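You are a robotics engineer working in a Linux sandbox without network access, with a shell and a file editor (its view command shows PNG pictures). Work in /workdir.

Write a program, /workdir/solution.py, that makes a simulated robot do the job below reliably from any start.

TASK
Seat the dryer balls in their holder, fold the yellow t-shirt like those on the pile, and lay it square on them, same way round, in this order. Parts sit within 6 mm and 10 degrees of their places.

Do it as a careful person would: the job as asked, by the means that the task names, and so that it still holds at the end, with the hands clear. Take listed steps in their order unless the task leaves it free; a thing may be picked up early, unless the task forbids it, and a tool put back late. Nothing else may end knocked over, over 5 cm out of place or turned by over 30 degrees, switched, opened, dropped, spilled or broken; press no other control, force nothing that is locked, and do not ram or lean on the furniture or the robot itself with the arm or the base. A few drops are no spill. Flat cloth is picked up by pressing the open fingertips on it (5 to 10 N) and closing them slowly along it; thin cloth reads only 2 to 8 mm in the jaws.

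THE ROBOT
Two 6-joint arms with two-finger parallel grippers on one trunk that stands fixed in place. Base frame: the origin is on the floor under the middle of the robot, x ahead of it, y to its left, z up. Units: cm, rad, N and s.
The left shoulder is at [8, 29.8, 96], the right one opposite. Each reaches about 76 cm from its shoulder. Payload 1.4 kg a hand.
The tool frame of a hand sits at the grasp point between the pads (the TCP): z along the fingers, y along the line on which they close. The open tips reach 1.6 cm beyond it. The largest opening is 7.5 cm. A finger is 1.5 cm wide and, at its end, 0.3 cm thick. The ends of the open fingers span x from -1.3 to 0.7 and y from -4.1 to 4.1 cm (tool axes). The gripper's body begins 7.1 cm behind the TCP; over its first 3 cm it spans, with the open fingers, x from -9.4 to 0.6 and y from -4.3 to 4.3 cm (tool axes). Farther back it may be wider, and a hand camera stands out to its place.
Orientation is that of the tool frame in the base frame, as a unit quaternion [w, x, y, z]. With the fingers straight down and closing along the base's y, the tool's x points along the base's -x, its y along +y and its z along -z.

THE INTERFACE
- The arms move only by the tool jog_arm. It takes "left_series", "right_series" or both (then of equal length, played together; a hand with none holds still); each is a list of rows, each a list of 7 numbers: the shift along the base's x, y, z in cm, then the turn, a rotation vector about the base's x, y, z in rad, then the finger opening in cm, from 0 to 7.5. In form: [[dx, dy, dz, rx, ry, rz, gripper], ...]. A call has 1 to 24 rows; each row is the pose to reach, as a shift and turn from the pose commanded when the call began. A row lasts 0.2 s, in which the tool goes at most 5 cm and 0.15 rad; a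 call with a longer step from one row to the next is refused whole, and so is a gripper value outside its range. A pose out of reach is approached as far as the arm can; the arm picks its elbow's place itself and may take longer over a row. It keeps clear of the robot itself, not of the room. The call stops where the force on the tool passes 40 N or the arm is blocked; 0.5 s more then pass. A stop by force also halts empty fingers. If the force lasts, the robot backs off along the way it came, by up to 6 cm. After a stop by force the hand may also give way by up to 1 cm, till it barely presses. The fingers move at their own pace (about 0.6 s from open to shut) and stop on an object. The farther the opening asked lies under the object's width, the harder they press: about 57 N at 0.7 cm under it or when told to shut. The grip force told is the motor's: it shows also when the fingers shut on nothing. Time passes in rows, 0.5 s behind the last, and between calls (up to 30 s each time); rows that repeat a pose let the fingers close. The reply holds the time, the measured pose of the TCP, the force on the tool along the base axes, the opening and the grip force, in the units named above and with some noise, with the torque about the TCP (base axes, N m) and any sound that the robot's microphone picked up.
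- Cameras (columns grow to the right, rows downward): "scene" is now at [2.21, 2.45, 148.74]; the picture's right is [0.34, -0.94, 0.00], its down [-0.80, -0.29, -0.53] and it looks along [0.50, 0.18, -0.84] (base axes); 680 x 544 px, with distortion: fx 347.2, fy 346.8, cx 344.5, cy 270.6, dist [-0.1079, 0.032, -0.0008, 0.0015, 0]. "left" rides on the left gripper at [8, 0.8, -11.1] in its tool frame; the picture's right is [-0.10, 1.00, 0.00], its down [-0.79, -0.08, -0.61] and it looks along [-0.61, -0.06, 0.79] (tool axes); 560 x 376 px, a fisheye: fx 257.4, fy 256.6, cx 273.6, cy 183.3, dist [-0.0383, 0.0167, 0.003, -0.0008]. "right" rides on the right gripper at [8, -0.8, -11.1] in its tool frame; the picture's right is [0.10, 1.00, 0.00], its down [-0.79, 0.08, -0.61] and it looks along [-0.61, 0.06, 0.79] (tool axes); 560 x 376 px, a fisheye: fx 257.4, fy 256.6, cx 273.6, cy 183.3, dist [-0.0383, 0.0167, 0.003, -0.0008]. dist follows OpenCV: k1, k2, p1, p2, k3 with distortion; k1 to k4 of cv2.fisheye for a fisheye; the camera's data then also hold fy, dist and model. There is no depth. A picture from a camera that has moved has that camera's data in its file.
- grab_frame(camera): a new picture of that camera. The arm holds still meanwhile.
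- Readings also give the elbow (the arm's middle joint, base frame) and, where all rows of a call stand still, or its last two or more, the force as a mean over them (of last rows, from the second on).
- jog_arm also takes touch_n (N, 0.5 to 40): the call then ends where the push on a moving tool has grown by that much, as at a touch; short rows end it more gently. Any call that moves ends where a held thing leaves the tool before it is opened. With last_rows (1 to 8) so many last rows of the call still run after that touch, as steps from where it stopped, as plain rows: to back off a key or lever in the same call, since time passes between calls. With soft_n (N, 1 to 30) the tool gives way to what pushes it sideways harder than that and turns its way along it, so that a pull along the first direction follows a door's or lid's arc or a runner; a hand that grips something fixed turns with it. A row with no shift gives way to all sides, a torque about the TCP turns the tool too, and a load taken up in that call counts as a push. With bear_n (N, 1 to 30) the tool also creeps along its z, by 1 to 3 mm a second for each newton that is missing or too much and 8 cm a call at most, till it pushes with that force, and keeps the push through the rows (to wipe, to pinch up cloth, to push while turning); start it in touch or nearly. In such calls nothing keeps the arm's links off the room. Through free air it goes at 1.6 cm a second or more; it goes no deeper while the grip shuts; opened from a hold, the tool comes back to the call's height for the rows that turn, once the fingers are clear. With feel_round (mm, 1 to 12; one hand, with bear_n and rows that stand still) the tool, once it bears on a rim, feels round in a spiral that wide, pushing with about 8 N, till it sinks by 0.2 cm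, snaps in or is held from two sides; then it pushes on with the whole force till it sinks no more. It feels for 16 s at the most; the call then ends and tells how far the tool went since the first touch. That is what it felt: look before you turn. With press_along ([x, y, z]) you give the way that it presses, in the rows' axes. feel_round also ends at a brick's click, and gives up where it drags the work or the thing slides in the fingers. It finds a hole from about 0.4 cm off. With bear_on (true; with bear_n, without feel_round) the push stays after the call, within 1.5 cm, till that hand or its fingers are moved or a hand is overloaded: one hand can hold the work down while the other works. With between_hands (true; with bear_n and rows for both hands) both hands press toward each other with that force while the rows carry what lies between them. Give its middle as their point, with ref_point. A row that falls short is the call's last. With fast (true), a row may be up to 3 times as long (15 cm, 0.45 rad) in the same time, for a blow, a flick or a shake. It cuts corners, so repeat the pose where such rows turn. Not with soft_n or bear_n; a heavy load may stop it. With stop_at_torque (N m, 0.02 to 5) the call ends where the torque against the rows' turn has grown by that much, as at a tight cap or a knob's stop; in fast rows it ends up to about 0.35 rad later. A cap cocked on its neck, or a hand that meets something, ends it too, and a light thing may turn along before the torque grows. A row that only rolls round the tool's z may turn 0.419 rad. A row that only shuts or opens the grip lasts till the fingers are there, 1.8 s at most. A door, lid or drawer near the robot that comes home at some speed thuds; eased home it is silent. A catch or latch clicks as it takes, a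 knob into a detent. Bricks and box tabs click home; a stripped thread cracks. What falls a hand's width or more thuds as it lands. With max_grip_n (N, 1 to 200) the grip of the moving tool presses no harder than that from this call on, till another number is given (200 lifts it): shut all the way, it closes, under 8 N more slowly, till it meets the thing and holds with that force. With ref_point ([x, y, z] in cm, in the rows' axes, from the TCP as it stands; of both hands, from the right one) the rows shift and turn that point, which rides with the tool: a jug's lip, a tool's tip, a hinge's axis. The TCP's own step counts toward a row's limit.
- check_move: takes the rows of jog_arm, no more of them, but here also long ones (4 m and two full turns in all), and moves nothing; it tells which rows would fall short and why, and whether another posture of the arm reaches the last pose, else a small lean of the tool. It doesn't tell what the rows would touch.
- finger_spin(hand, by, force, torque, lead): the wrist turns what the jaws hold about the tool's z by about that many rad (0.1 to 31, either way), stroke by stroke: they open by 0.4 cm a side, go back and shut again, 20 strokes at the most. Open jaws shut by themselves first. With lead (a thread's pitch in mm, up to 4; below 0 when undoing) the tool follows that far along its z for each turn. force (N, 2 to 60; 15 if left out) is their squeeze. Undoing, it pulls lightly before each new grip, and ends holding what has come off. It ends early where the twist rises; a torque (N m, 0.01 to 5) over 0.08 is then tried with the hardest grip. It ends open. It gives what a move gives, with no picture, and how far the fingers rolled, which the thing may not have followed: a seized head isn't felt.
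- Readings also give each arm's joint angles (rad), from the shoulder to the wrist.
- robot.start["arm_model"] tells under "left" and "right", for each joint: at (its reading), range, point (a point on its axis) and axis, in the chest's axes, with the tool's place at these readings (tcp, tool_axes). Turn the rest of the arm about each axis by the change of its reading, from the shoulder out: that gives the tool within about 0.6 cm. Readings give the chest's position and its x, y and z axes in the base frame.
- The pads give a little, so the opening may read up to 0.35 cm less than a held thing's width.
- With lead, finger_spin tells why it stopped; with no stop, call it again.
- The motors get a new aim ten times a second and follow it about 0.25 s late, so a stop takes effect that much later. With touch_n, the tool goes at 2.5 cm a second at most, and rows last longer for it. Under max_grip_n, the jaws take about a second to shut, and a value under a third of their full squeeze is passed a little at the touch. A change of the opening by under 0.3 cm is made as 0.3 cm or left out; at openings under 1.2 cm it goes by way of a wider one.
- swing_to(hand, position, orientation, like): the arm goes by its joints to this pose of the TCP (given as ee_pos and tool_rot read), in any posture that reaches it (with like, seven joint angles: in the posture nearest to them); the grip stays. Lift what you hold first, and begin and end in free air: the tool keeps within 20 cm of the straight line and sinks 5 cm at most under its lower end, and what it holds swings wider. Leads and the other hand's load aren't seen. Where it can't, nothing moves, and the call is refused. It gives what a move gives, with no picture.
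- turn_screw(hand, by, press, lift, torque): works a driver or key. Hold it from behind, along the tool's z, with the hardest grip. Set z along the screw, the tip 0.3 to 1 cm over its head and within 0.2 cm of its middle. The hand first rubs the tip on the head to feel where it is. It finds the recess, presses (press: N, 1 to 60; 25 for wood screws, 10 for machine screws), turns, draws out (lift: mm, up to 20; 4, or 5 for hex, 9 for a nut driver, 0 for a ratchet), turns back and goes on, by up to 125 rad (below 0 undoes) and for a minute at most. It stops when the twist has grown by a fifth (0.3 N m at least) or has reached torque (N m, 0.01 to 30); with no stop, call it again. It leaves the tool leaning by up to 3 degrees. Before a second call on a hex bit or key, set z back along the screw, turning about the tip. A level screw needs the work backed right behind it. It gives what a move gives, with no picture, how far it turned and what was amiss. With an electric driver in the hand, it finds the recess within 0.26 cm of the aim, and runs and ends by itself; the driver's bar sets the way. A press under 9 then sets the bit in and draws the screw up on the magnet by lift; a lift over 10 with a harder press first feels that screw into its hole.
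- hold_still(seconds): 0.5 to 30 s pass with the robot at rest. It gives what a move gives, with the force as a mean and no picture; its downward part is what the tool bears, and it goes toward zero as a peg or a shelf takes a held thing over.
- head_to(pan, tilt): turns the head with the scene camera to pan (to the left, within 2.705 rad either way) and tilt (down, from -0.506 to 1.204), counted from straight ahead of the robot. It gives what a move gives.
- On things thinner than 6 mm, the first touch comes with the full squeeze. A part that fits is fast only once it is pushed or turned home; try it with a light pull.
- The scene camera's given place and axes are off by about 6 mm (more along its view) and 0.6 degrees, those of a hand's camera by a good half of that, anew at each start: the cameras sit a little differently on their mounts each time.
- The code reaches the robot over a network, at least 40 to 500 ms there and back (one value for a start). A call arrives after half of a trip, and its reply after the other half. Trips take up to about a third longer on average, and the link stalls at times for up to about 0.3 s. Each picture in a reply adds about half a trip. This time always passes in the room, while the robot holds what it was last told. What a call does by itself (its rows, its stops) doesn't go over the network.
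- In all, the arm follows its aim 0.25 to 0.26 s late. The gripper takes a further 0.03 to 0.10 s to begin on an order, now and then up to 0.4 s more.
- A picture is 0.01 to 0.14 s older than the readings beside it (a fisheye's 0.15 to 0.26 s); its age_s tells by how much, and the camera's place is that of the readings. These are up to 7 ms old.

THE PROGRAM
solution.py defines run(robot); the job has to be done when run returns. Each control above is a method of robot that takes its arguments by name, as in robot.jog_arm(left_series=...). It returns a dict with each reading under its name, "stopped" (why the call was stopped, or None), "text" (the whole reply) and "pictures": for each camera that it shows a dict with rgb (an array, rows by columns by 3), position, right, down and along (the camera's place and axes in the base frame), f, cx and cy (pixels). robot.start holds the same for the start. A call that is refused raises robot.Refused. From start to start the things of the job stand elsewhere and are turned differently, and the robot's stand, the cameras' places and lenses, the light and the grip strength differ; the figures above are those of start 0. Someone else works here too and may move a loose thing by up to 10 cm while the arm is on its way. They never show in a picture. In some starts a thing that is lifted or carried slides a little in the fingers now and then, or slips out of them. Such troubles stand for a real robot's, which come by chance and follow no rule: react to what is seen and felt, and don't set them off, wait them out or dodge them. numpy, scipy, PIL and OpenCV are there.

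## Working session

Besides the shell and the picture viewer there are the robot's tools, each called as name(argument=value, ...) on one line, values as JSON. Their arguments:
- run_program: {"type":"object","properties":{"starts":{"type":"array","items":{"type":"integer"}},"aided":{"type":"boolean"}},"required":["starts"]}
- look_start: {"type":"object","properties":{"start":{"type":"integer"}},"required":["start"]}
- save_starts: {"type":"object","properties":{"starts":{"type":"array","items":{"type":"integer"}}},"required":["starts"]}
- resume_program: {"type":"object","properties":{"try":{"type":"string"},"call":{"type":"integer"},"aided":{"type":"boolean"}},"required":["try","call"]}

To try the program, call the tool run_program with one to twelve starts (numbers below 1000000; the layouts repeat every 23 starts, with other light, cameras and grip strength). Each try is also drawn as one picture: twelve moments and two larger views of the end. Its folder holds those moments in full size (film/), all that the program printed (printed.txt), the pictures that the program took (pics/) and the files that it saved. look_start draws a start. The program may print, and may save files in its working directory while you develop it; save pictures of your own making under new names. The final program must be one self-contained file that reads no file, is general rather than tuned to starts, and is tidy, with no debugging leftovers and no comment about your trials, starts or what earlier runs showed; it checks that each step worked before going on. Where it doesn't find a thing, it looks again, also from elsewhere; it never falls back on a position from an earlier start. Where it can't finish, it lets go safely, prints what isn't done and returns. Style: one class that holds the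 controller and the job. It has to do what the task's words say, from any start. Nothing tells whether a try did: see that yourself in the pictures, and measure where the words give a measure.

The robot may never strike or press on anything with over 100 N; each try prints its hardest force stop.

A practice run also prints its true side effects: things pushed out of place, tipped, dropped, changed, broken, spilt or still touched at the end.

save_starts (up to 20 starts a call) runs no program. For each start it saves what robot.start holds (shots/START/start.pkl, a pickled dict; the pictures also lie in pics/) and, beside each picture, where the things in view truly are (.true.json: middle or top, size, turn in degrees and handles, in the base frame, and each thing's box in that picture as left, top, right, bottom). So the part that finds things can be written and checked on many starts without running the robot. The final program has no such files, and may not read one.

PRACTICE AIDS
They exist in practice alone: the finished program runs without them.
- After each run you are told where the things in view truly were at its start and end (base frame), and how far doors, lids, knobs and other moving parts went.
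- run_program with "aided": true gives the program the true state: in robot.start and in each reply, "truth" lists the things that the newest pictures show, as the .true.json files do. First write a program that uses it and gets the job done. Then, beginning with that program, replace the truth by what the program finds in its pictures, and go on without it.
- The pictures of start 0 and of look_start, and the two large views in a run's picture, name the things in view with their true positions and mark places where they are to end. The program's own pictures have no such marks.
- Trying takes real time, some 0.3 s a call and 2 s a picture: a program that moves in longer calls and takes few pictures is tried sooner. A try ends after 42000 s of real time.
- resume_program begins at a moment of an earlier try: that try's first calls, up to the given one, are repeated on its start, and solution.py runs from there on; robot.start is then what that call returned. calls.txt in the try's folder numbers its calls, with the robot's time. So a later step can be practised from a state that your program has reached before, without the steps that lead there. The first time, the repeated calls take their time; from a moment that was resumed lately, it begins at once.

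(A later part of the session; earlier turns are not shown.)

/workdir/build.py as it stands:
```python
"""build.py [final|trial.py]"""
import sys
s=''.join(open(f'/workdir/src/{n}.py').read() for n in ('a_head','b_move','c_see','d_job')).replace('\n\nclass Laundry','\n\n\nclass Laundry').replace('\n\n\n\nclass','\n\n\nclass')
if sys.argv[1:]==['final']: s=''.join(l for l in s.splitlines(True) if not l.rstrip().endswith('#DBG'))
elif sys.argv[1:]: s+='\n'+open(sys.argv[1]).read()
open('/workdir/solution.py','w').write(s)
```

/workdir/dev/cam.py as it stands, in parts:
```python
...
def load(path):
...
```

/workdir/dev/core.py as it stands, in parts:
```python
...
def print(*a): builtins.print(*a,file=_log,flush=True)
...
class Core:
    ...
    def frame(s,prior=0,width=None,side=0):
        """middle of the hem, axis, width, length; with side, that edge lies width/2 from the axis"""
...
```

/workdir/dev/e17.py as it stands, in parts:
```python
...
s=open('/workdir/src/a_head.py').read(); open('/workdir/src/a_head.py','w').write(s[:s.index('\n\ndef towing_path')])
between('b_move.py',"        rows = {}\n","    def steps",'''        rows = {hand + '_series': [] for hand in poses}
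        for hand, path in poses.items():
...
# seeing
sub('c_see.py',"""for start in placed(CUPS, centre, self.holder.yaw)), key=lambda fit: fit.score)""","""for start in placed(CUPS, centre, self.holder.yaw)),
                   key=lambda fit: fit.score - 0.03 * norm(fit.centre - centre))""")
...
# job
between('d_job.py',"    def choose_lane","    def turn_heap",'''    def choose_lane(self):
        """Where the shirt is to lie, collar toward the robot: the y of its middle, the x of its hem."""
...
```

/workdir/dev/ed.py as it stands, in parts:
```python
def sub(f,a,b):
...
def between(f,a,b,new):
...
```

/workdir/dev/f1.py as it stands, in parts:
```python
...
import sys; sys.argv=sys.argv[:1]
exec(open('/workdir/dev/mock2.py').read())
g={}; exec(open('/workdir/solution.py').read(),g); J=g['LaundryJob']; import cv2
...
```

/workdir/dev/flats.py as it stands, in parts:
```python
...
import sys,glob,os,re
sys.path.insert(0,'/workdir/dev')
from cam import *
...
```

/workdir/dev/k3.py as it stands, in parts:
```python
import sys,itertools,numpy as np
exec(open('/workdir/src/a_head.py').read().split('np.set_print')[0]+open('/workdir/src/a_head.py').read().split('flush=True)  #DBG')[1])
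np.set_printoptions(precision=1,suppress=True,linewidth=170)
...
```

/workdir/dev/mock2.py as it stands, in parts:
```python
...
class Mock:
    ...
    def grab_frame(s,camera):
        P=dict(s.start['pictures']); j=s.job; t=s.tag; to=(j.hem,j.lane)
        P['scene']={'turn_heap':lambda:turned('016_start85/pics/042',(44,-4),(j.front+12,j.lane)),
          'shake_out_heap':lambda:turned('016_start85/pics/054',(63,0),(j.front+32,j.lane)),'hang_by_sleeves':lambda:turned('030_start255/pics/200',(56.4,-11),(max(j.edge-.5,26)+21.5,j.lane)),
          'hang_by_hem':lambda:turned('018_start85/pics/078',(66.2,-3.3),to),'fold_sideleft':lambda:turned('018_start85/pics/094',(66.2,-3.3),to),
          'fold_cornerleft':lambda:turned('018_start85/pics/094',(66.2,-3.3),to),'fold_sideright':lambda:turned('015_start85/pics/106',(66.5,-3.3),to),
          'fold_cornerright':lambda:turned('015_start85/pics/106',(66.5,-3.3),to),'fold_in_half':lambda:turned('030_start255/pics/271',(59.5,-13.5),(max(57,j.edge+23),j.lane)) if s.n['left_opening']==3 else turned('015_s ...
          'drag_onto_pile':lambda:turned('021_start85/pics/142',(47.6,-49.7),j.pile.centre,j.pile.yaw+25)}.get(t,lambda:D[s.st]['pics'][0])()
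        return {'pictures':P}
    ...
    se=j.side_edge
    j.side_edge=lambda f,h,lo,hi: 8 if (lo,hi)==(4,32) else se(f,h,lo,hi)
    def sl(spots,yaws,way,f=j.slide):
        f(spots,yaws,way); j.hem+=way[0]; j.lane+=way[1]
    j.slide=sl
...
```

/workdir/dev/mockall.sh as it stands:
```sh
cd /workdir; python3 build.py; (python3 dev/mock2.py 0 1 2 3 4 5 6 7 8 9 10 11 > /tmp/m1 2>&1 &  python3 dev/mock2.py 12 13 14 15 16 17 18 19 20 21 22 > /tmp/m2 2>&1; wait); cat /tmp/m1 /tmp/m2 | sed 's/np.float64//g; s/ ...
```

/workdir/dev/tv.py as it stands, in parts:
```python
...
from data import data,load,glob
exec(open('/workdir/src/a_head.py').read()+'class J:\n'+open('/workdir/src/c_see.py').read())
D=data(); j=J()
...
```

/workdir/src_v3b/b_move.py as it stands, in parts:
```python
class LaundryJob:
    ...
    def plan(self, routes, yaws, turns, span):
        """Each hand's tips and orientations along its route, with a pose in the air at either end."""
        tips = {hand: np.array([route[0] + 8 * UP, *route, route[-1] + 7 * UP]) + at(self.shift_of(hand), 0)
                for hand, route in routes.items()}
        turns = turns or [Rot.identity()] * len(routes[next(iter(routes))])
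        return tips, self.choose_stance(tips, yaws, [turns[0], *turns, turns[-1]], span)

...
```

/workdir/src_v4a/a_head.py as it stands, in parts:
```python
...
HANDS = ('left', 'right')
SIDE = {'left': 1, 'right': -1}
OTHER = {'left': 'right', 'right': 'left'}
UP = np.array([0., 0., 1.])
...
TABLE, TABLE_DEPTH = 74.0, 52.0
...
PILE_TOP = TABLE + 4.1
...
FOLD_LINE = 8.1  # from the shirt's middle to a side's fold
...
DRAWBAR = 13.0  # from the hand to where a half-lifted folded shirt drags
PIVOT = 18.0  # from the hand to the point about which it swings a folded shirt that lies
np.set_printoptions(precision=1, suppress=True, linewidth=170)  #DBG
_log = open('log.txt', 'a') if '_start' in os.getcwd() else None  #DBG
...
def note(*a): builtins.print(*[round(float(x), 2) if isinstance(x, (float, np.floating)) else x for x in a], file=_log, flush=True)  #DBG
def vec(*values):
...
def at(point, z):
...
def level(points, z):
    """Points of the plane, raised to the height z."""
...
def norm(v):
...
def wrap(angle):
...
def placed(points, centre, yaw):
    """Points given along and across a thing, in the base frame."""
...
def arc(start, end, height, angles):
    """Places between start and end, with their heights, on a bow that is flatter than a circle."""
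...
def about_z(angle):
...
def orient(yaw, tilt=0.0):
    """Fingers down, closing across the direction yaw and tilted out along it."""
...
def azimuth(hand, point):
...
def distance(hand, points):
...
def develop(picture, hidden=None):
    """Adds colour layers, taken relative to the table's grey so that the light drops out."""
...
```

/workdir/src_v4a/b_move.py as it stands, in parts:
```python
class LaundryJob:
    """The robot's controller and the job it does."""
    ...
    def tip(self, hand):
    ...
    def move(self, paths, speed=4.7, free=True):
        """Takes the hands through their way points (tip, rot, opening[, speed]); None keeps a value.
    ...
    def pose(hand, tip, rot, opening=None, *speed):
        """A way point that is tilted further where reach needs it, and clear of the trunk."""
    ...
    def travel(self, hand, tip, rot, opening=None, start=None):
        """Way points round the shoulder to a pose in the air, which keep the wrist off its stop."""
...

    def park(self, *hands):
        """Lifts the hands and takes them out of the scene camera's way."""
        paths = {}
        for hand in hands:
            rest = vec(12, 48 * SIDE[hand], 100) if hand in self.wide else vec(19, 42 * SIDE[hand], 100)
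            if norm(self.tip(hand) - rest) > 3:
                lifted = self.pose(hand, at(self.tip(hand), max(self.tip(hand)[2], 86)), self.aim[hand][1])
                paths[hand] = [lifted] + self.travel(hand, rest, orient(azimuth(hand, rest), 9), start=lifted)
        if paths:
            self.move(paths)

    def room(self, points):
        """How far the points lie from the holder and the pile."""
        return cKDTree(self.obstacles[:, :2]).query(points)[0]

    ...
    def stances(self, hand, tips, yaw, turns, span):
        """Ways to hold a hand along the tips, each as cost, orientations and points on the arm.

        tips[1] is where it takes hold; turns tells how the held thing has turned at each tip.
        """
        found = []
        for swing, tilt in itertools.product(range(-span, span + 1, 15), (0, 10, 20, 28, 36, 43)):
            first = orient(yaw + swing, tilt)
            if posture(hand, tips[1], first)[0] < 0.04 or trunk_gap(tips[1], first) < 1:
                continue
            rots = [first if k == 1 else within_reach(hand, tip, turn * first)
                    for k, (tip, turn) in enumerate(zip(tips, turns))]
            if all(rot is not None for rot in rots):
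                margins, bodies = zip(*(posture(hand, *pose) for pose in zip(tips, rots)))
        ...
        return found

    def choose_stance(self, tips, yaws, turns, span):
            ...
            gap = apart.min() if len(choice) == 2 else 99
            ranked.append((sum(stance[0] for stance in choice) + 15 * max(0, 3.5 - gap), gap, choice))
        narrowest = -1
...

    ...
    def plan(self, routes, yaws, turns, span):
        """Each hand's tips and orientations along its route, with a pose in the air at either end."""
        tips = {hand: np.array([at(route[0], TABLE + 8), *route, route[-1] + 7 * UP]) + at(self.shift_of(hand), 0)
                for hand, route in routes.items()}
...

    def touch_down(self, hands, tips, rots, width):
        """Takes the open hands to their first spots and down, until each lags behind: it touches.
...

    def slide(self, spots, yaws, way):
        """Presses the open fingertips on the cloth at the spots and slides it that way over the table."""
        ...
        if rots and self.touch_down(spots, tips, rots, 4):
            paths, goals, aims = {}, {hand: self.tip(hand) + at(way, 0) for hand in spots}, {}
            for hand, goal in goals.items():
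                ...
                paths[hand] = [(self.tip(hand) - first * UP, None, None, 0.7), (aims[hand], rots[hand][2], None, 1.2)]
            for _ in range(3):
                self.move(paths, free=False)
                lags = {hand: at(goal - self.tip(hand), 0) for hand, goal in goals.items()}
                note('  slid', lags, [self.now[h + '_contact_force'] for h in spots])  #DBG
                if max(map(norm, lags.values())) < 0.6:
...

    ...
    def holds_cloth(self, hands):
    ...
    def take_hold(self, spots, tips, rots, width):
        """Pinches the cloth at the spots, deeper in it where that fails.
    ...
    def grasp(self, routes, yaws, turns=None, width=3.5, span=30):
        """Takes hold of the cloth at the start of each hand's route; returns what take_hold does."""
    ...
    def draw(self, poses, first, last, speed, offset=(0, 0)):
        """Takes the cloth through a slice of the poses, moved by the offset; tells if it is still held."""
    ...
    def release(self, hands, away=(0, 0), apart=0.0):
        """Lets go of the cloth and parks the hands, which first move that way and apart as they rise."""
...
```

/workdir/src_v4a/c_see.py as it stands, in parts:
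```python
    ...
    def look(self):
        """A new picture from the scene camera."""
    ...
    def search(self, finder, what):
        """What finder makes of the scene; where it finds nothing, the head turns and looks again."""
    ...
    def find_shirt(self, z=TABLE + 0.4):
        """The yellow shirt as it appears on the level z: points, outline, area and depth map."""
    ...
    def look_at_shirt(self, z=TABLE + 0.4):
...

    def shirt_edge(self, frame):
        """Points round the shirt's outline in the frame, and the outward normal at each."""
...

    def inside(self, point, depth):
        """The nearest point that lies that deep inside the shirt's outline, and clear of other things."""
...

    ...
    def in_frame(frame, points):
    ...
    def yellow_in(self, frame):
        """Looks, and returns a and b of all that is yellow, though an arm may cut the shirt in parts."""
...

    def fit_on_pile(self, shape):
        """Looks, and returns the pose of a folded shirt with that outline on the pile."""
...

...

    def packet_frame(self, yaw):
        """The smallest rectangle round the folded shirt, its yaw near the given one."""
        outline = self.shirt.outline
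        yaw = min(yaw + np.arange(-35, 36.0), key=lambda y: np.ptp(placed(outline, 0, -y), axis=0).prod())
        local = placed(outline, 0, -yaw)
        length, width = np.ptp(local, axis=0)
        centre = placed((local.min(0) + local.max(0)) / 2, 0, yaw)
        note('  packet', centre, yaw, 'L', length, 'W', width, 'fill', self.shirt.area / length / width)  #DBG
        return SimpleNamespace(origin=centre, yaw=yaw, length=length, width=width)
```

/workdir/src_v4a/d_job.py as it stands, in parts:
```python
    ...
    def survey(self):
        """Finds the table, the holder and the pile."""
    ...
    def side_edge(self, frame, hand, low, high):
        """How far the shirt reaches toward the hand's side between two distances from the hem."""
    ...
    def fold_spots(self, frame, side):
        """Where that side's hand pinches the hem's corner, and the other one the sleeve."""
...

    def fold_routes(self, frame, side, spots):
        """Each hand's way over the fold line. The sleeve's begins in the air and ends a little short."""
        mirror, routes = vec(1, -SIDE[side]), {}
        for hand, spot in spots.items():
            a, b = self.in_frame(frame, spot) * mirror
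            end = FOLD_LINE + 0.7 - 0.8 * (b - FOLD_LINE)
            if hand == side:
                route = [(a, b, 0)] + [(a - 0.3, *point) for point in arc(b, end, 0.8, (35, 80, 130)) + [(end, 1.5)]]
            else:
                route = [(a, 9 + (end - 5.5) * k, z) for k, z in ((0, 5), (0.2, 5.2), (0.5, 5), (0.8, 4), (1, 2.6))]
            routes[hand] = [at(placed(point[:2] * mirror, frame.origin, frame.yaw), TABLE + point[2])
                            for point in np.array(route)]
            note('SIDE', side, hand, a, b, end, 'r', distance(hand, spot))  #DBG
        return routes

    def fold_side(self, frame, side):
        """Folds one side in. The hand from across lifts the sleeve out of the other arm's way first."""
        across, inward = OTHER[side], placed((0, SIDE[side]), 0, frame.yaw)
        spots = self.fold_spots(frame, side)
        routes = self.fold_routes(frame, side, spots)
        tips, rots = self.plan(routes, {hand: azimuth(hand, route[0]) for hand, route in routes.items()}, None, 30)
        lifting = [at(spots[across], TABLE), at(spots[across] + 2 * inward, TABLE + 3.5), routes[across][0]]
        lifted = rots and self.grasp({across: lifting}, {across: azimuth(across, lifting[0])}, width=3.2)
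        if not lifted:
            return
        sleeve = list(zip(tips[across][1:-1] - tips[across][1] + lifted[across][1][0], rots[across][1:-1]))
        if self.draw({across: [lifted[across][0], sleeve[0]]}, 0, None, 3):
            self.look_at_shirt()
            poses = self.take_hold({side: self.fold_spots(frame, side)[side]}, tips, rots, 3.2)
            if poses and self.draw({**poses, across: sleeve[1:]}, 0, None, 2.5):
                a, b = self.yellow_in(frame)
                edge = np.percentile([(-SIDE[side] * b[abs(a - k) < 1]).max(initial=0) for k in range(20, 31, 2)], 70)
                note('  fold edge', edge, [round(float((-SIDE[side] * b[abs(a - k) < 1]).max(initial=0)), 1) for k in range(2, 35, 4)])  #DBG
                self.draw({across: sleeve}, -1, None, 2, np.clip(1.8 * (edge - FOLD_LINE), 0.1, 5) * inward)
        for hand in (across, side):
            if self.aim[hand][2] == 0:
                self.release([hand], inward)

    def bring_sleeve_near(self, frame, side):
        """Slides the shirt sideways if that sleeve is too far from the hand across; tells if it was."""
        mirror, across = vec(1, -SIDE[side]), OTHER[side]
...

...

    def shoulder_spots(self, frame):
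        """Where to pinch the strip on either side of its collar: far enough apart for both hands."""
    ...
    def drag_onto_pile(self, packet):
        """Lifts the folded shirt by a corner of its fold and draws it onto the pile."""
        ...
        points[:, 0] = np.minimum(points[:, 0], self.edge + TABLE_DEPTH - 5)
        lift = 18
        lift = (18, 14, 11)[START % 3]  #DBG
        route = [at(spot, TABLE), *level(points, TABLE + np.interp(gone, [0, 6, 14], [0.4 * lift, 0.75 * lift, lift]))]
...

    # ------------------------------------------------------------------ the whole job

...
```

View /tmp/a.png

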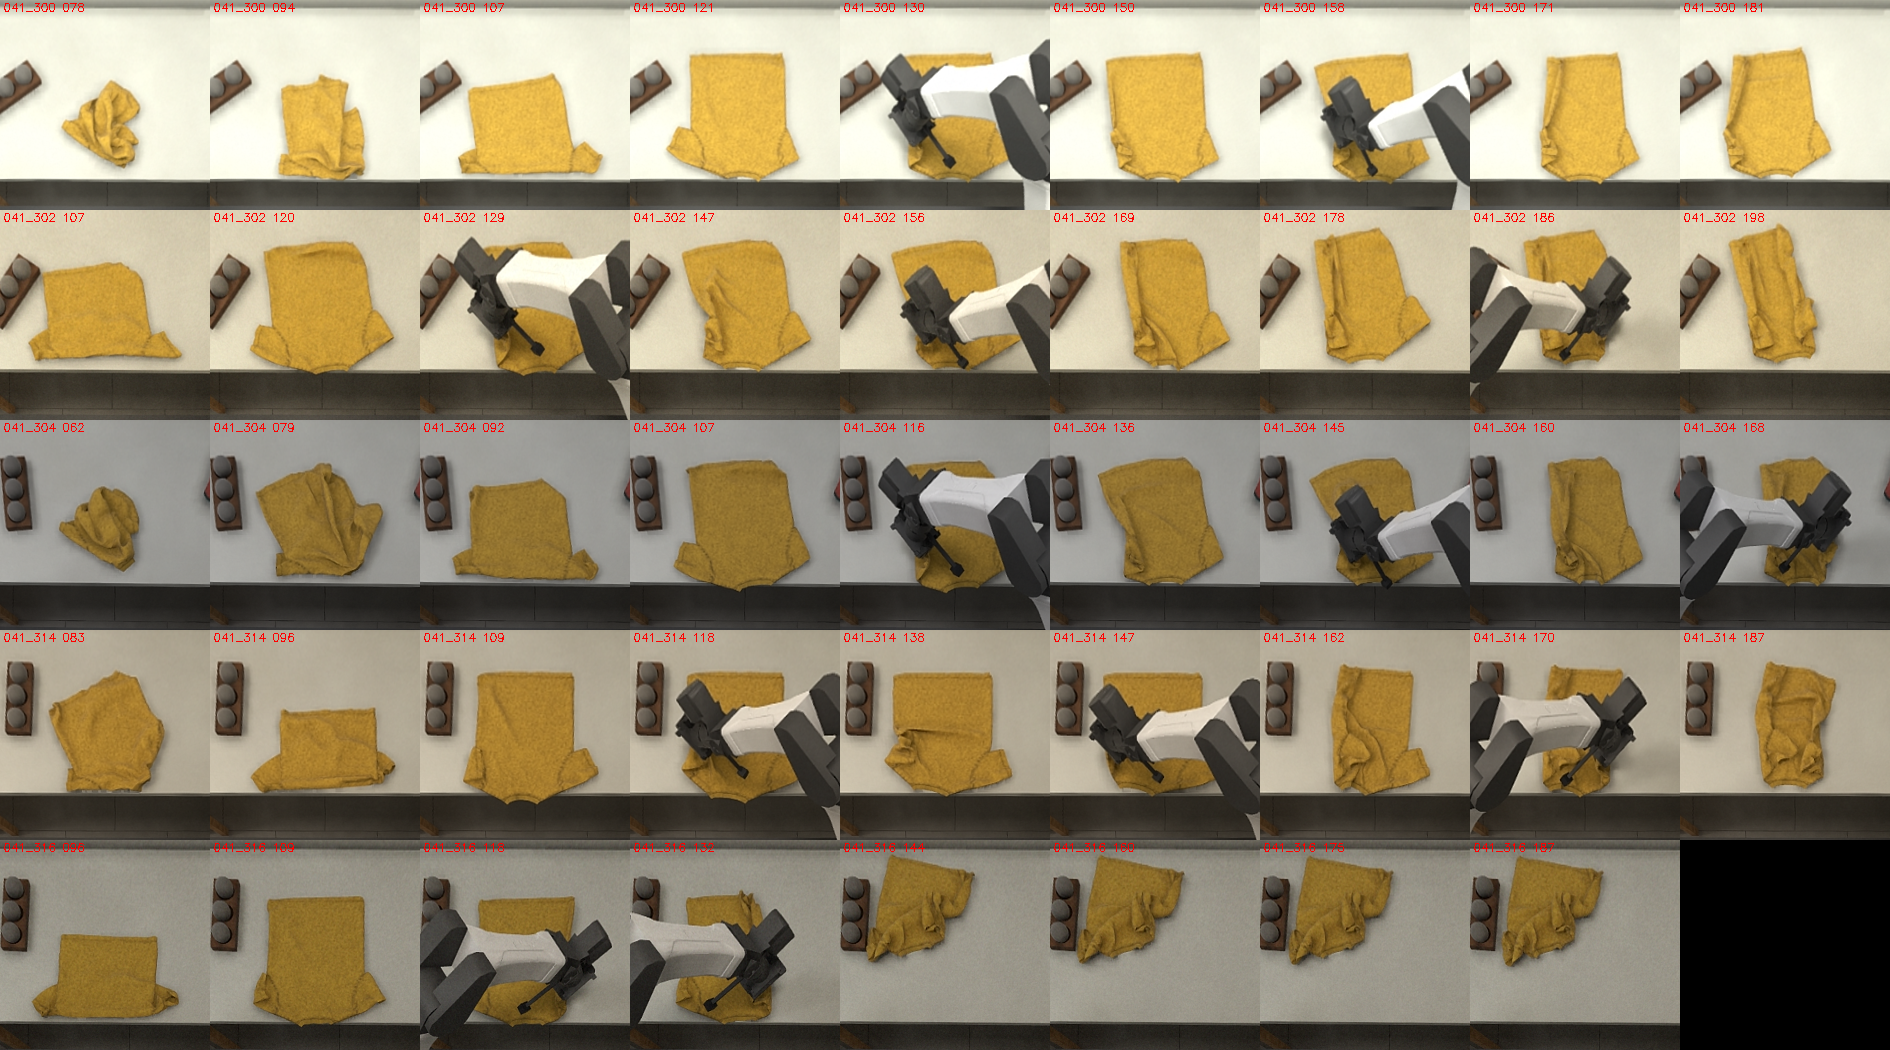

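```bash
cd /workdir; cat > /tmp/e1.py <<'E'
import sys; sys.path.insert(0,'/workdir/dev')
from ed import sub, between
between('b_move.py','    def park(self','    def room(self','''    def park(self, *hands):
        """Lifts the hands and takes them out of the scene camera's way; one by one if they meet."""
        for group in [hands] + [[hand] for hand in hands * 2]:
            paths = {}
            for hand in group:
                rest = vec(12, 48 * SIDE[hand], 100) if hand in self.wide else vec(19, 42 * SIDE[hand], 100)
                if norm(self.tip(hand) - rest) > 4:
                    lifted = self.pose(hand, at(self.tip(hand), max(self.tip(hand)[2], 86)), self.aim[hand][1])
                    paths[hand] = [lifted] + self.travel(hand, rest, orient(azimuth(hand, rest), 9), start=lifted)
            if paths:
                if group is not hands: note('  PARK AGAIN', group, self.tip(group[0]))  #DBG
                self.move(paths)

''')
sub('b_move.py','''        for swing, tilt in itertools.product(range(-span, span + 1, 15), (0, 10, 20, 28, 36, 43)):
''','''        tilts = (0, 10, 20, 28, 36, 43) + (50,) * bool(tips[1][2] > TABLE + 2)
        for swing, tilt in itertools.product(range(-span, span + 1, 15), tilts):
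''')
sub('b_move.py','15 * max(0, 3.5 - gap)','15 * max(0, 4.5 - gap)')
sub('b_move.py','np.array([at(route[0], TABLE + 8), *route, route[-1] + 7 * UP])','np.array([route[0] + 8 * UP, *route, route[-1] + 7 * UP])')
between('b_move.py','    def slide(self','            paths, goals, aims','''    def slide(self, spots, yaws, way, turn=0.0, z=TABLE, width=4.0):
        """Presses the open fingertips on the cloth at the spots, and slides and turns it on the level z."""
        tips, rots = self.plan({hand: [at(spot, z), at(spot + way, z)] for hand, spot in spots.items()},
                               yaws, [about_z(0), about_z(turn)], 30)
        note('SLIDE', spots, way, turn)  #DBG
        if rots and self.touch_down(spots, tips, rots, width):
            note('  touched', [(self.tip(h), self.now[h + '_contact_force']) for h in spots])  #DBG
''')
sub('b_move.py',"note('  slid', lags, [self.now[h + '_contact_force'] for h in spots])","note('  slid', lags, [(self.now[h + '_contact_force'], round(self.tip(h)[2], 1)) for h in spots])")
between('d_job.py','    def fold_routes(self','    def bring_sleeve_near','''    def fold_routes(self, frame, side, spots):
        """Each hand's way over the fold line. The sleeve's begins in the air, where that hand waits."""
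        mirror, routes = vec(1, -SIDE[side]), {}
        for hand, spot in spots.items():
            a, b = self.in_frame(frame, spot) * mirror
            if hand == side:
                end = FOLD_LINE - 0.5 - (b - FOLD_LINE)
                route = [(a, b, 0)] + [(a - 0.3, *point) for point in arc(b, end, 0.8, (35, 80, 130)) + [(end, 1.5)]]
            else:
                wait, end = min(12, b - 3), FOLD_LINE + 0.5 - 0.65 * (b - FOLD_LINE)
                route = [(a, wait + (end - wait) * k, z) for k, z in ((0, 3), (0.2, 4.5), (0.5, 5), (0.8, 4), (1, 2.6))]
            routes[hand] = [at(placed(point[:2] * mirror, frame.origin, frame.yaw), TABLE + point[2])
                            for point in np.array(route)]
            note('SIDE', side, hand, a, b, end, 'r', distance(hand, spot))  #DBG
        return routes

    def fold_side(self, frame, side, hands):
        """Folds one side in. The hand from across turns the sleeve out of the other arm's way first."""
        across, inward = OTHER[side], placed((0, SIDE[side]), 0, frame.yaw)
        spots = {hand: spot for hand, spot in self.fold_spots(frame, side).items() if hand in hands}
        routes = self.fold_routes(frame, side, spots)
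        tips, rots = self.plan(routes, {hand: azimuth(hand, route[0]) for hand, route in routes.items()}, None, 30)
        if rots is None:
            return
        poses = {}
        if across in hands:
            lifting = [at(spots[across], TABLE), at(spots[across] + 1.2 * inward, TABLE + 2.6), routes[across][0]]
            lifted = self.grasp({across: lifting}, {across: azimuth(across, lifting[0])}, width=3.2)
            if lifted is None:
                return
            sleeve = list(zip(tips[across][1:-1] - tips[across][1] + lifted[across][1][0], rots[across][1:-1]))
            self.draw({across: [lifted[across][0], sleeve[0]]}, 0, None, 3)
            self.look(); note('  waiting', [t['own_corners'] for t in self.things if 'yellow' in t['name']])  #DBG
            poses[across] = sleeve[1:]
        if side in hands and self.holds_cloth(poses):
            poses.update(self.take_hold({side: spots[side]}, tips, rots, 3.2) or {})
        if self.holds_cloth(hands):
            self.draw(poses, 0, None, 2.5)
            a, b = self.yellow_in(frame); note('  fold edge', [round(float((-SIDE[side] * b[abs(a - k) < 1]).max(initial=0)), 1) for k in (2, 6, 9, 12, 15, 18, 22, 26, 29, 31, 33)])  #DBG
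        if poses:
            self.release(poses, inward)

''')
between('d_job.py','            for _ in range(3):\n                self.fold_side','    def shoulder_spots','''            hands = HANDS
            for _ in range(3):
                self.fold_side(frame, side, hands)
                self.look_at_shirt()
                note('  edges', [round(float(self.side_edge(frame, side, k - 1, k + 1)), 1) for k in (2, 6, 9, 12, 15, 18, 22, 26, 29, 31, 33)], [round(float(self.side_edge(frame, OTHER[side], k - 1, k + 1)), 1) for k in (2, 9, 18, 31)])  #DBG
                hands = [hand for hand, part in ((side, (1, 6)), (OTHER[side], (22, 33)))
                         if self.side_edge(frame, side, *part) > FOLD_LINE + 3.3]
                if not hands:
                    break
                if _: raise RuntimeError('side')  #DBG
            else:
                raise RuntimeError('a side of the t-shirt does not fold in')

''')
between('d_job.py','        lift = 18\n','    # ------------------------------------------------------------------ the whole job','''        route = [at(spot, TABLE), *level(points, TABLE + np.interp(gone, [0, 6, 14], [4.5, 9, 12]))]
        route += [at(goal + k * back, PILE_TOP + z) for k, z in ((7.5, 7.5), (4.5, 5.5), (1.5, 2.8), (1.1, 1.6))]
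        turns = [about_z(angle - first) for angle in (first, *headings)] + [about_z(turn)] * 4
        note('DRAG', spot, goal, 'turn', turn)  #DBG
        poses = self.grasp({'right': route}, {'right': wrap(first + 90)}, turns, width=4)
        if poses is None:
            return False
        for k in (-7, -4):  #DBG
            self.draw(poses, 0, k, 2.5); self.look(); poses = {'right': poses['right'][k:]}  #DBG
        held = self.draw(poses, 0, None, 2.5)
        self.look()  #DBG
        self.release(['right'])
        return held

    def square_on_pile(self):
        """Slides the folded shirt under the fingertips until it lies square on the pile."""
        for _ in range(4):
            self.look_at_shirt(PILE_TOP + 1.2)
            packet = self.packet_frame(self.pile.yaw)
            way, turn = self.pile.centre - packet.origin, self.pile.yaw - packet.yaw
            note('RESULT', placed(-way, 0, -self.pile.yaw), -turn, packet.length, packet.width)  #DBG
            if norm(way) < 0.7 and abs(turn) < 3.5:
                return
            if _ == 3 or norm(way) > 10: return  #DBG
            facing = azimuth('right', packet.origin) - turn / 2
            self.slide({'right': packet.origin}, {'right': facing}, way, turn, PILE_TOP + 0.5, 7.5)

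    def stack_shirt(self):
        for _ in range(3):
            self.survey()
            self.shirt = self.search(lambda: self.find_shirt(TABLE + 1.2), 'the folded t-shirt')
            if self.drag_onto_pile(self.packet_frame(0)):
                break
        self.square_on_pile()

''')
between('c_see.py','    def fit_on_pile','    def packet_frame','')
between('c_see.py','    def shirt_edge','    def inside','')
sub('c_see.py','> 9000','> 7200')
sub('a_head.py','PIVOT = 18.0  # from the hand to the point about which it swings a folded shirt that lies\n','')
E
python3 /tmp/e1.py; python3 build.py
cat > dev/pk.py <<'E'
"""packet angle estimators on recorded pictures"""
import sys,glob,re,numpy as np
sys.path.insert(0,'/workdir/dev')
from cam import load
g={}; exec(open('/workdir/solution.py').read(),g); globals().update({k:g[k] for k in('placed','develop','LaundryJob','heading')})
for run,n,z,yaw in [('041_start312',213,75.2,0),('041_start312',233,79.3,0),('041_start302',220,75.2,0),('041_start302',239,79.3,-6),('041_start304',207,75.2,0),('041_start314',241,75.2,0),('041_start314',258,79.3,17),('041_start299',202,79.3,-22),('021_start85',142,79.3,-26)]:
    j=LaundryJob.__new__(LaundryJob); j.edge=24; j.scene=develop(load(f'/workdir/runs/{run}/pics/{n:03d}_scene.png')); j.shirt=j.find_shirt(z)
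    g['note']=lambda *a:None
    f=j.packet_frame(yaw); P=j.shirt.points-j.shirt.points.mean(0); Z=P[:,0]+1j*P[:,1]
    m4=np.degrees(np.angle(-(Z**4).sum()))/4; m4=(m4-yaw+45)%90-45+yaw
    print(run,n,'rect',f.origin,f.yaw,round(f.length,1),round(f.width,1),'centroid',j.shirt.points.mean(0),'m4',round(m4,1),round(abs((Z**4).sum())/(abs(Z)**4).sum(),2))
E
python3 dev/pk.py
```

```text
041_start312 213 rect [52.7  0.4] -15.0 18.3 17.7 centroid [52.2  0.6] m4 -14.3 0.37
041_start312 233 rect [ 51.9 -41.3] -7.0 19.1 18.7 centroid [ 51.2 -40.5] m4 -6.4 0.3
041_start302 220 rect [53.7 -0.2] 28.0 19.4 21.3 centroid [53.4  0.1] m4 24.6 0.27
041_start302 239 rect [ 50.6 -52.7] 0.0 20.0 22.2 centroid [ 49.8 -52.5] m4 -2.5 0.31
041_start304 207 rect [54.6 -5.7] 11.0 19.1 18.2 centroid [54.1 -5.3] m4 11.4 0.38
041_start314 241 rect [55.  -1.2] 9.0 19.6 20.3 centroid [54.  -1.9] m4 7.2 0.24
041_start314 258 rect [ 57.6 -51.6] 26.0 19.5 23.6 centroid [ 57.1 -52.1] m4 23.5 0.32
041_start299 202 rect [ 57.9 -21.9] -27.0 16.8 21.3 centroid [ 58.1 -21.6] m4 -23.3 0.18
021_start85 142 rect [ 47.5 -46.5] -25.0 18.7 20.1 centroid [ 47.2 -46.5] m4 -27.6 0.41
```

```bash
cd /workdir; cat > /tmp/e2.py <<'E'
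import sys; sys.path.insert(0,'/workdir/dev')
from ed import sub
s=open('/workdir/src/c_see.py').read(); i=s.index('    def packet_frame')
s=s[:i]+'''    def packet_frame(self, yaw):
        """The rectangle round the folded shirt, its yaw within 45 degrees of the given one."""
        rays = (self.shirt.points - self.shirt.points.mean(0)) @ (1, 1j)
        yaw += (np.degrees(np.angle((rays ** 4).sum())) / 4 - yaw) % 90 - 45  # its corners set this phase
        local = placed(self.shirt.points, 0, -yaw)
        length, width = np.ptp(local, axis=0)
        centre = placed(np.percentile(local, (1.5, 98.5), axis=0).mean(0), 0, yaw)
        note('  packet', centre, yaw, 'L', length, 'W', width, 'fill', self.shirt.area / length / width)  #DBG
        return SimpleNamespace(origin=centre, yaw=yaw, length=length, width=width)
'''
open('/workdir/src/c_see.py','w').write(s)
s=open('/workdir/dev/mock2.py').read()
s=s.replace("8 if (lo,hi)==(4,32)","8 if (lo,hi) in((1,6),(22,33))").replace("""def sl(spots,yaws,way,f=j.slide):
        f(spots,yaws,way);""","""def sl(spots,yaws,way,*a,f=j.slide):
        f(spots,yaws,way,*a);""").replace("j.pile.centre,j.pile.yaw+25)","j.pile.centre,j.pile.yaw+40)")
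open('/workdir/dev/mock2.py','w').write(s)
E
python3 /tmp/e2.py; python3 build.py; python3 dev/pk.py; ST=1 bash dev/mockall.sh
```

```text
041_start312 213 rect [52.4  0.6] -14.26141015812938 18.3 17.7 centroid [52.2  0.6] m4 -14.3 0.37
041_start312 233 rect [ 51.5 -41. ] -6.449039705458588 19.2 18.6 centroid [ 51.2 -40.5] m4 -6.4 0.3
041_start302 220 rect [53.5 -0. ] 24.571346700184264 19.8 21.0 centroid [53.4  0.1] m4 24.6 0.27
041_start302 239 rect [ 50.  -52.5] -2.450753728989369 20.6 22.1 centroid [ 49.8 -52.5] m4 -2.5 0.31
041_start304 207 rect [54.  -5.5] 11.407640648030018 19.0 18.3 centroid [54.1 -5.3] m4 11.4 0.38
041_start314 241 rect [54.7 -1.7] 7.157613169713926 19.8 20.1 centroid [54.  -1.9] m4 7.2 0.24
041_start314 258 rect [ 57.4 -51.8] 23.54898692283753 20.2 23.4 centroid [ 57.1 -52.1] m4 23.5 0.32
041_start299 202 rect [ 58.  -21.7] -23.27154403233215 17.6 21.3 centroid [ 58.1 -21.6] m4 -23.3 0.18
021_start85 142 rect [ 47.3 -46.6] -27.591214290314056 19.0 20.1 centroid [ 47.2 -46.5] m4 -27.6 0.41

 0; LANE 6.0 gap -1.5 hem 65.0 edge 31.8 reach 62.3; fold_sideleft stance [(7, 36, 47), (-49, 43, 43)] gap 5.0 cost 85.3; fold_in_half stance [(-50, 28, 28), (60, 28, 31)] gap 5.0 cost 68.6; fold_in_half SLIDE {'left': ([52.1, 11.2]), 'right': ([53.1, -0.4])} [4.2 0.4] 0.0; fold_in_half stance [(-70, 28, 28), (80, 28, 39)] gap 4.4 cost 64.0; drag_onto_pile SLIDE {'right': ([ 57.3, -18.4])} [ 1.1 -2.9] -12.4; drag_onto_pile SLIDE {'right': ([ 57.3, -18.4])} [ 1.1 -2.9] -12.4; drag_onto_pile SLIDE {'right': ([ 57.3, -18.4])} [ 1.1 -2.9] -12.4;
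 1; LANE -10.0 gap 1.5 hem 63.0 edge 26.4 reach 62.2; fold_sideleft SLIDE {'right': ([ 58.6, -11. ]), 'left': ([35.5, -6.9])} [0. 6.5] 0.0; fold_in_half stance [(-70, 28, 33), (80, 28, 32)] gap 4.4 cost 63.7; drag_onto_pile SLIDE {'right': ([ 46. , -66.6])} [ 3.1 -0.4] -12.5; drag_onto_pile SLIDE {'right': ([ 46. , -66.6])} [ 3.1 -0.4] -12.5; drag_onto_pile SLIDE {'right': ([ 46. , -66.6])} [ 3.1 -0.4] -12.5;
 2; LANE -10.0 gap 1.8 hem 64.0 edge 31.2 reach 63.1; fold_sideleft SLIDE {'right': ([ 59.7, -11. ]), 'left': ([36.6, -6.9])} [0. 7.] 0.0; fold_in_half stance [(-50, 20, 23), (60, 36, 36)] gap 5.0 cost 67.8; fold_in_half SLIDE {'left': ([51.1, 2.2]), 'right': ([52.1, -9.4])} [4.6 0.4] 0.0; fold_in_half stance [(-70, 28, 33), (80, 28, 32)] gap 4.4 cost 64.2; drag_onto_pile SLIDE {'right': ([ 60.6, -52.2])} [ 1.9 -2.5] -12.4; drag_onto_pile SLIDE {'right': ([ 60.6, -52.2])} [ 1.9 -2.5] -12.4; drag_onto_pile SLIDE {'right': ([ 60.6, -52.2])} [ 1.9 -2.5] -12.4;
 3; LANE -2.0 gap 1.1 hem 64.0 edge 30.4 reach 59.9; fold_in_half stance [(-50, 28, 28), (60, 28, 28)] gap 5.0 cost 62.7; fold_in_half SLIDE {'left': ([51.1, 3.2]), 'right': ([52.1, -8.4])} [3.9 0.4] 0.0; fold_in_half stance [(-70, 28, 30), (80, 28, 34)] gap 4.4 cost 63.9; drag_onto_pile SLIDE {'right': ([ 47.1, -51.4])} [ 2. -2.4] -12.2; drag_onto_pile SLIDE {'right': ([ 47.1, -51.4])} [ 2. -2.4] -12.2; drag_onto_pile SLIDE {'right': ([ 47.1, -51.4])} [ 2. -2.4] -12.2;
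 4; LANE -13.0 gap 0.8 hem 58.0 edge 22.8 reach 59.3; fold_sideleft SLIDE {'right': ([ 53.7, -14. ]), 'left': ([30.6, -9.9])} [0. 6.5] 0.0; fold_in_half stance [(-50, 20, 20), (60, 36, 36)] gap 5.0 cost 67.8; fold_in_half SLIDE {'left': ([45.1, -1.4]), 'right': ([ 46.1, -13. ])} [2.2 0.2] 0.0; fold_in_half stance [(-70, 28, 35), (80, 28, 31)] gap 4.4 cost 67.8; drag_onto_pile SLIDE {'right': ([ 46.8, -55.1])} [ 3.1 -0.4] -12.4; drag_onto_pile SLIDE {'right': ([ 46.8, -55.1])} [ 3.1 -0.4] -12.4; drag_onto_pile SLIDE {'right': ([ 46.8, -55.1])} [ 3.1 -0.4] -12.4;
 5; LANE -2.0 gap 4.0 hem 66.0 edge 32.4 reach 61.8; fold_sideright stance [(15, 36, 42), (-54, 50, 50)] gap 4.7 cost 76.8; fold_in_half stance [(-50, 28, 28), (60, 28, 28)] gap 5.0 cost 62.7; fold_in_half SLIDE {'left': ([53.1, 3.2]), 'right': ([54.1, -8.4])} [3.9 0.4] 0.0; fold_in_half stance [(-70, 28, 30), (80, 28, 34)] gap 4.4 cost 63.9; drag_onto_pile SLIDE {'right': ([ 61.8, -37.2])} [ 1.4 -2.9] -12.4; drag_onto_pile SLIDE {'right': ([ 61.8, -37.2])} [ 1.4 -2.9] -12.4; drag_onto_pile SLIDE {'right': ([ 61.8, -37.2])} [ 1.4 -2.9] -12.4;
 6; LANE -4.0 gap 1.3 hem 63.0 edge 26.8 reach 59.7; fold_in_half stance [(-70, 28, 33), (80, 28, 31)] gap 4.4 cost 63.9; drag_onto_pile SLIDE {'right': ([ 52.3, -47.8])} [ 2.6 -1.8] -12.3; drag_onto_pile SLIDE {'right': ([ 52.3, -47.8])} [ 2.6 -1.8] -12.3; drag_onto_pile SLIDE {'right': ([ 52.3, -47.8])} [ 2.6 -1.8] -12.3;
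 7; LANE 0.0 gap 4.9 hem 63.0 edge 20.8 reach 58.3; fold_in_half stance [(-70, 28, 30), (80, 28, 34)] gap 4.4 cost 63.9; drag_onto_pile SLIDE {'right': ([ 40.4, -51.3])} [ 2.3 -2.1] -12.3; drag_onto_pile SLIDE {'right': ([ 40.4, -51.3])} [ 2.3 -2.1] -12.3; drag_onto_pile SLIDE {'right': ([ 40.4, -51.3])} [ 2.3 -2.1] -12.3;
 8; LANE -18.0 gap 0.6 hem 60.0 edge 26.4 reach 63.7; fold_sideleft SLIDE {'right': ([ 55.7, -19. ]), 'left': ([ 32.6, -14.9])} [ 0. 12.5] 0.0; fold_in_half stance [(-50, 20, 20), (60, 36, 36)] gap 5.0 cost 67.8; fold_in_half SLIDE {'left': ([47.1, -0.4]), 'right': ([ 48.1, -12. ])} [3.8 0.3] 0.0; fold_in_half stance [(-70, 28, 33), (80, 28, 31)] gap 4.4 cost 64.2; drag_onto_pile SLIDE {'right': ([ 39.3, -63.7])} [ 2.1 -2.4] -12.4; drag_onto_pile SLIDE {'right': ([ 39.3, -63.7])} [ 2.1 -2.4] -12.4; drag_onto_pile SLIDE {'right': ([ 39.3, -63.7])} [ 2.1 -2.4] -12.4;
 9; LANE -8.0 gap 1.4 hem 65.0 edge 36.2 reach 63.1; fold_sideleft SLIDE {'right': ([60.7, -9. ]), 'left': ([37.6, -4.9])} [0. 5.5] 0.0; fold_in_half stance [(-50, 28, 34), (60, 28, 33)] gap 5.0 cost 62.7; fold_in_half SLIDE {'left': ([52.1, 2.6]), 'right': ([53.1, -9. ])} [8.6 0.8] 0.0; fold_in_half stance [(-70, 28, 33), (80, 28, 34)] gap 4.4 cost 64.1; drag_onto_pile SLIDE {'right': ([ 51.9, -40.5])} [ 3. -0.8] -12.4; drag_onto_pile SLIDE {'right': ([ 51.9, -40.5])} [ 3. -0.8] -12.4; drag_onto_pile SLIDE {'right': ([ 51.9, -40.5])} [ 3. -0.8] -12.4;
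 10; LANE 10.0 gap 1.2 hem 63.0 edge 22.2 reach 62.2; fold_in_half stance [(-70, 28, 28), (80, 28, 42)] gap 4.4 cost 63.9; drag_onto_pile SLIDE {'right': ([ 40.5, -22.5])} [ 1.5 -2.8] -12.3; drag_onto_pile SLIDE {'right': ([ 40.5, -22.5])} [ 1.5 -2.8] -12.3; drag_onto_pile SLIDE {'right': ([ 40.5, -22.5])} [ 1.5 -2.8] -12.3;
 11; LANE -2.0 gap 2.0 hem 63.0 edge 20.2 reach 59.0; fold_in_half stance [(-70, 28, 30), (80, 28, 34)] gap 4.4 cost 63.9; drag_onto_pile SLIDE {'right': ([ 36.6, -45.8])} [ 1.9 -2.5] -12.4; drag_onto_pile SLIDE {'right': ([ 36.6, -45.8])} [ 1.9 -2.5] -12.4; drag_onto_pile SLIDE {'right': ([ 36.6, -45.8])} [ 1.9 -2.5] -12.4;
 12; LANE -15.0 gap -5.1 hem 61.0 edge 27.0 reach 62.9; fold_sideleft stance [(-2, 36, 54), (43, 36, 36)] gap 5.7 cost 122.5; fold_sideleft SLIDE {'right': ([ 56.6, -16. ]), 'left': ([ 33.5, -11.9])} [0. 8.] 0.0; fold_in_half stance [(-50, 20, 23), (60, 36, 36)] gap 5.0 cost 67.8; fold_in_half SLIDE {'left': ([48.1, -1.8]), 'right': ([ 49.1, -13.4])} [3.5 0.3] 0.0; fold_in_half stance [(-70, 28, 35), (80, 28, 33)] gap 4.4 cost 67.7; drag_onto_pile SLIDE {'right': ([ 42.2, -39.7])} [ 2.9 -1.2] -12.3; drag_onto_pile SLIDE {'right': ([ 42.2, -39.7])} [ 2.9 -1.2] -12.3; drag_onto_pile SLIDE {'right': ([ 42.2, -39.7])} [ 2.9 -1.2] -12.3;
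 13; LANE -2.0 gap 3.5 hem 63.0 edge 27.8 reach 59.0; fold_in_half stance [(-50, 28, 28), (60, 28, 28)] gap 5.0 cost 62.7; fold_in_half SLIDE {'left': ([50.1, 3.2]), 'right': ([51.1, -8.4])} [2.3 0.2] 0.0; fold_in_half stance [(-70, 28, 30), (80, 28, 34)] gap 4.4 cost 64.0; drag_onto_pile SLIDE {'right': ([ 51.8, -38.8])} [ 2.1 -2.3] -12.3; drag_onto_pile SLIDE {'right': ([ 51.8, -38.8])} [ 2.1 -2.3] -12.3; drag_onto_pile SLIDE {'right': ([ 51.8, -38.8])} [ 2.1 -2.3] -12.3;
 14; LANE 2.0 gap 2.3 hem 66.0 edge 31.6 reach 61.8; fold_sideleft stance [(18, 36, 45), (-51, 43, 43)] gap 4.1 cost 76.2; fold_in_half stance [(-50, 28, 28), (60, 28, 28)] gap 5.0 cost 62.7; fold_in_half SLIDE {'left': ([53.1, 7.2]), 'right': ([54.1, -4.4])} [3.1 0.3] 0.0; fold_in_half stance [(-70, 28, 30), (80, 28, 34)] gap 4.4 cost 64.1; drag_onto_pile SLIDE {'right': ([ 44.2, -30.2])} [ 2.8 -1.5] -12.3; drag_onto_pile SLIDE {'right': ([ 44.2, -30.2])} [ 2.8 -1.5] -12.3; drag_onto_pile SLIDE {'right': ([ 44.2, -30.2])} [ 2.8 -1.5] -12.3;
 15; LANE -2.0 gap 4.1 hem 66.0 edge 31.8 reach 61.8; fold_sideright stance [(15, 36, 42), (-54, 50, 50)] gap 4.7 cost 76.8; fold_in_half stance [(-50, 28, 28), (60, 28, 28)] gap 5.0 cost 62.7; fold_in_half SLIDE {'left': ([53.1, 3.2]), 'right': ([54.1, -8.4])} [3.3 0.3] 0.0; fold_in_half stance [(-70, 28, 33), (80, 28, 32)] gap 4.4 cost 64.9; drag_onto_pile SLIDE {'right': ([ 58.1, -53.3])} [ 2.7 -1.6] -12.3; drag_onto_pile SLIDE {'right': ([ 58.1, -53.3])} [ 2.7 -1.6] -12.3; drag_onto_pile SLIDE {'right': ([ 58.1, -53.3])} [ 2.7 -1.6] -12.3;
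 16; LANE -2.0 gap 4.1 hem 63.0 edge 26.6 reach 59.0; fold_in_half stance [(-70, 20, 27), (80, 28, 32)] gap 3.6 cost 61.2; drag_onto_pile SLIDE {'right': ([ 45.6, -46.5])} [ 1. -3.] -12.4; drag_onto_pile SLIDE {'right': ([ 45.6, -46.5])} [ 1. -3.] -12.4; drag_onto_pile SLIDE {'right': ([ 45.6, -46.5])} [ 1. -3.] -12.4;
 17; LANE 0.0 gap 7.5 hem 63.0 edge 26.4 reach 58.3; fold_in_half stance [(-70, 28, 30), (80, 28, 34)] gap 4.4 cost 63.9; drag_onto_pile SLIDE {'right': ([ 37. , -56.1])} [ 2.4 -2.1] -12.3; drag_onto_pile SLIDE {'right': ([ 37. , -56.1])} [ 2.4 -2.1] -12.3; drag_onto_pile SLIDE {'right': ([ 37. , -56.1])} [ 2.4 -2.1] -12.3;
 18; LANE -4.0 gap 1.3 hem 59.0 edge 21.2 reach 56.0; fold_in_half stance [(-70, 28, 33), (80, 28, 32)] gap 4.4 cost 63.9; drag_onto_pile SLIDE {'right': ([ 47.6, -36.9])} [ 2.2 -2.2] -12.4; drag_onto_pile SLIDE {'right': ([ 47.6, -36.9])} [ 2.2 -2.2] -12.4; drag_onto_pile SLIDE {'right': ([ 47.6, -36.9])} [ 2.2 -2.2] -12.4;
 19; LANE 0.0 gap 8.2 hem 65.0 edge 31.0 reach 60.3; fold_sideleft stance [(17, 36, 42), (-53, 50, 50)] gap 4.6 cost 76.8; fold_in_half stance [(-50, 28, 28), (60, 28, 28)] gap 3.7 cost 74.9; fold_in_half SLIDE {'left': ([52.1, 5.2]), 'right': ([53.1, -6.4])} [3.5 0.3] 0.0; fold_in_half stance [(-70, 28, 30), (80, 28, 36)] gap 3.1 cost 83.9; drag_onto_pile SLIDE {'right': ([ 51.6, -35.9])} [ 2.7 -1.6] -12.4; drag_onto_pile SLIDE {'right': ([ 51.6, -35.9])} [ 2.7 -1.6] -12.4; drag_onto_pile SLIDE {'right': ([ 51.6, -35.9])} [ 2.7 -1.6] -12.4;
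 20; LANE 0.0 gap 6.0 hem 63.0 edge 22.2 reach 58.3; fold_in_half stance [(-70, 28, 30), (80, 28, 34)] gap 4.4 cost 63.9; drag_onto_pile SLIDE {'right': ([ 45.5, -54.3])} [ 3. -1.1] -12.4; drag_onto_pile SLIDE {'right': ([ 45.5, -54.3])} [ 3. -1.1] -12.4; drag_onto_pile SLIDE {'right': ([ 45.5, -54.3])} [ 3. -1.1] -12.4;
 21; LANE -3.0 gap 1.2 hem 65.0 edge 30.8 reach 61.2; fold_in_half stance [(-50, 28, 28), (60, 28, 28)] gap 5.0 cost 62.7; fold_in_half SLIDE {'left': ([52.1, 2.2]), 'right': ([53.1, -9.4])} [3.3 0.3] 0.0; fold_in_half stance [(-70, 28, 33), (80, 28, 32)] gap 4.4 cost 64.9; drag_onto_pile SLIDE {'right': ([ 50.5, -49.9])} [ 2.2 -2.3] -12.4; drag_onto_pile SLIDE {'right': ([ 50.5, -49.9])} [ 2.2 -2.3] -12.4; drag_onto_pile SLIDE {'right': ([ 50.5, -49.9])} [ 2.2 -2.3] -12.4;
 22; LANE -5.0 gap 1.7 hem 66.0 edge 32.0 reach 62.9; fold_sideleft stance [(-7, 36, 47), (47, 36, 36)] gap 4.4 cost 81.3; fold_sideright stance [(12, 36, 39), (-56, 50, 50)] gap 3.9 cost 86.5; fold_in_half stance [(-50, 28, 28), (60, 28, 28)] gap 5.0 cost 62.7; fold_in_half SLIDE {'left': ([53.1, 0.2]), 'right': ([ 54.1, -11.4])} [3.5 0.3] 0.0; fold_in_half stance [(-70, 28, 33), (80, 28, 31)] gap 4.4 cost 64.9; drag_onto_pile SLIDE {'right': ([ 47.4, -49.5])} [ 2.9 -1.2] -12.4; drag_onto_pile SLIDE {'right': ([ 47.4, -49.5])} [ 2.9 -1.2] -12.4; drag_onto_pile SLIDE {'right': ([ 47.4, -49.5])} [ 2.9 -1.2] -12.4;
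```

```bash
cd /workdir; python3 build.py
```

```text
(no output)
```

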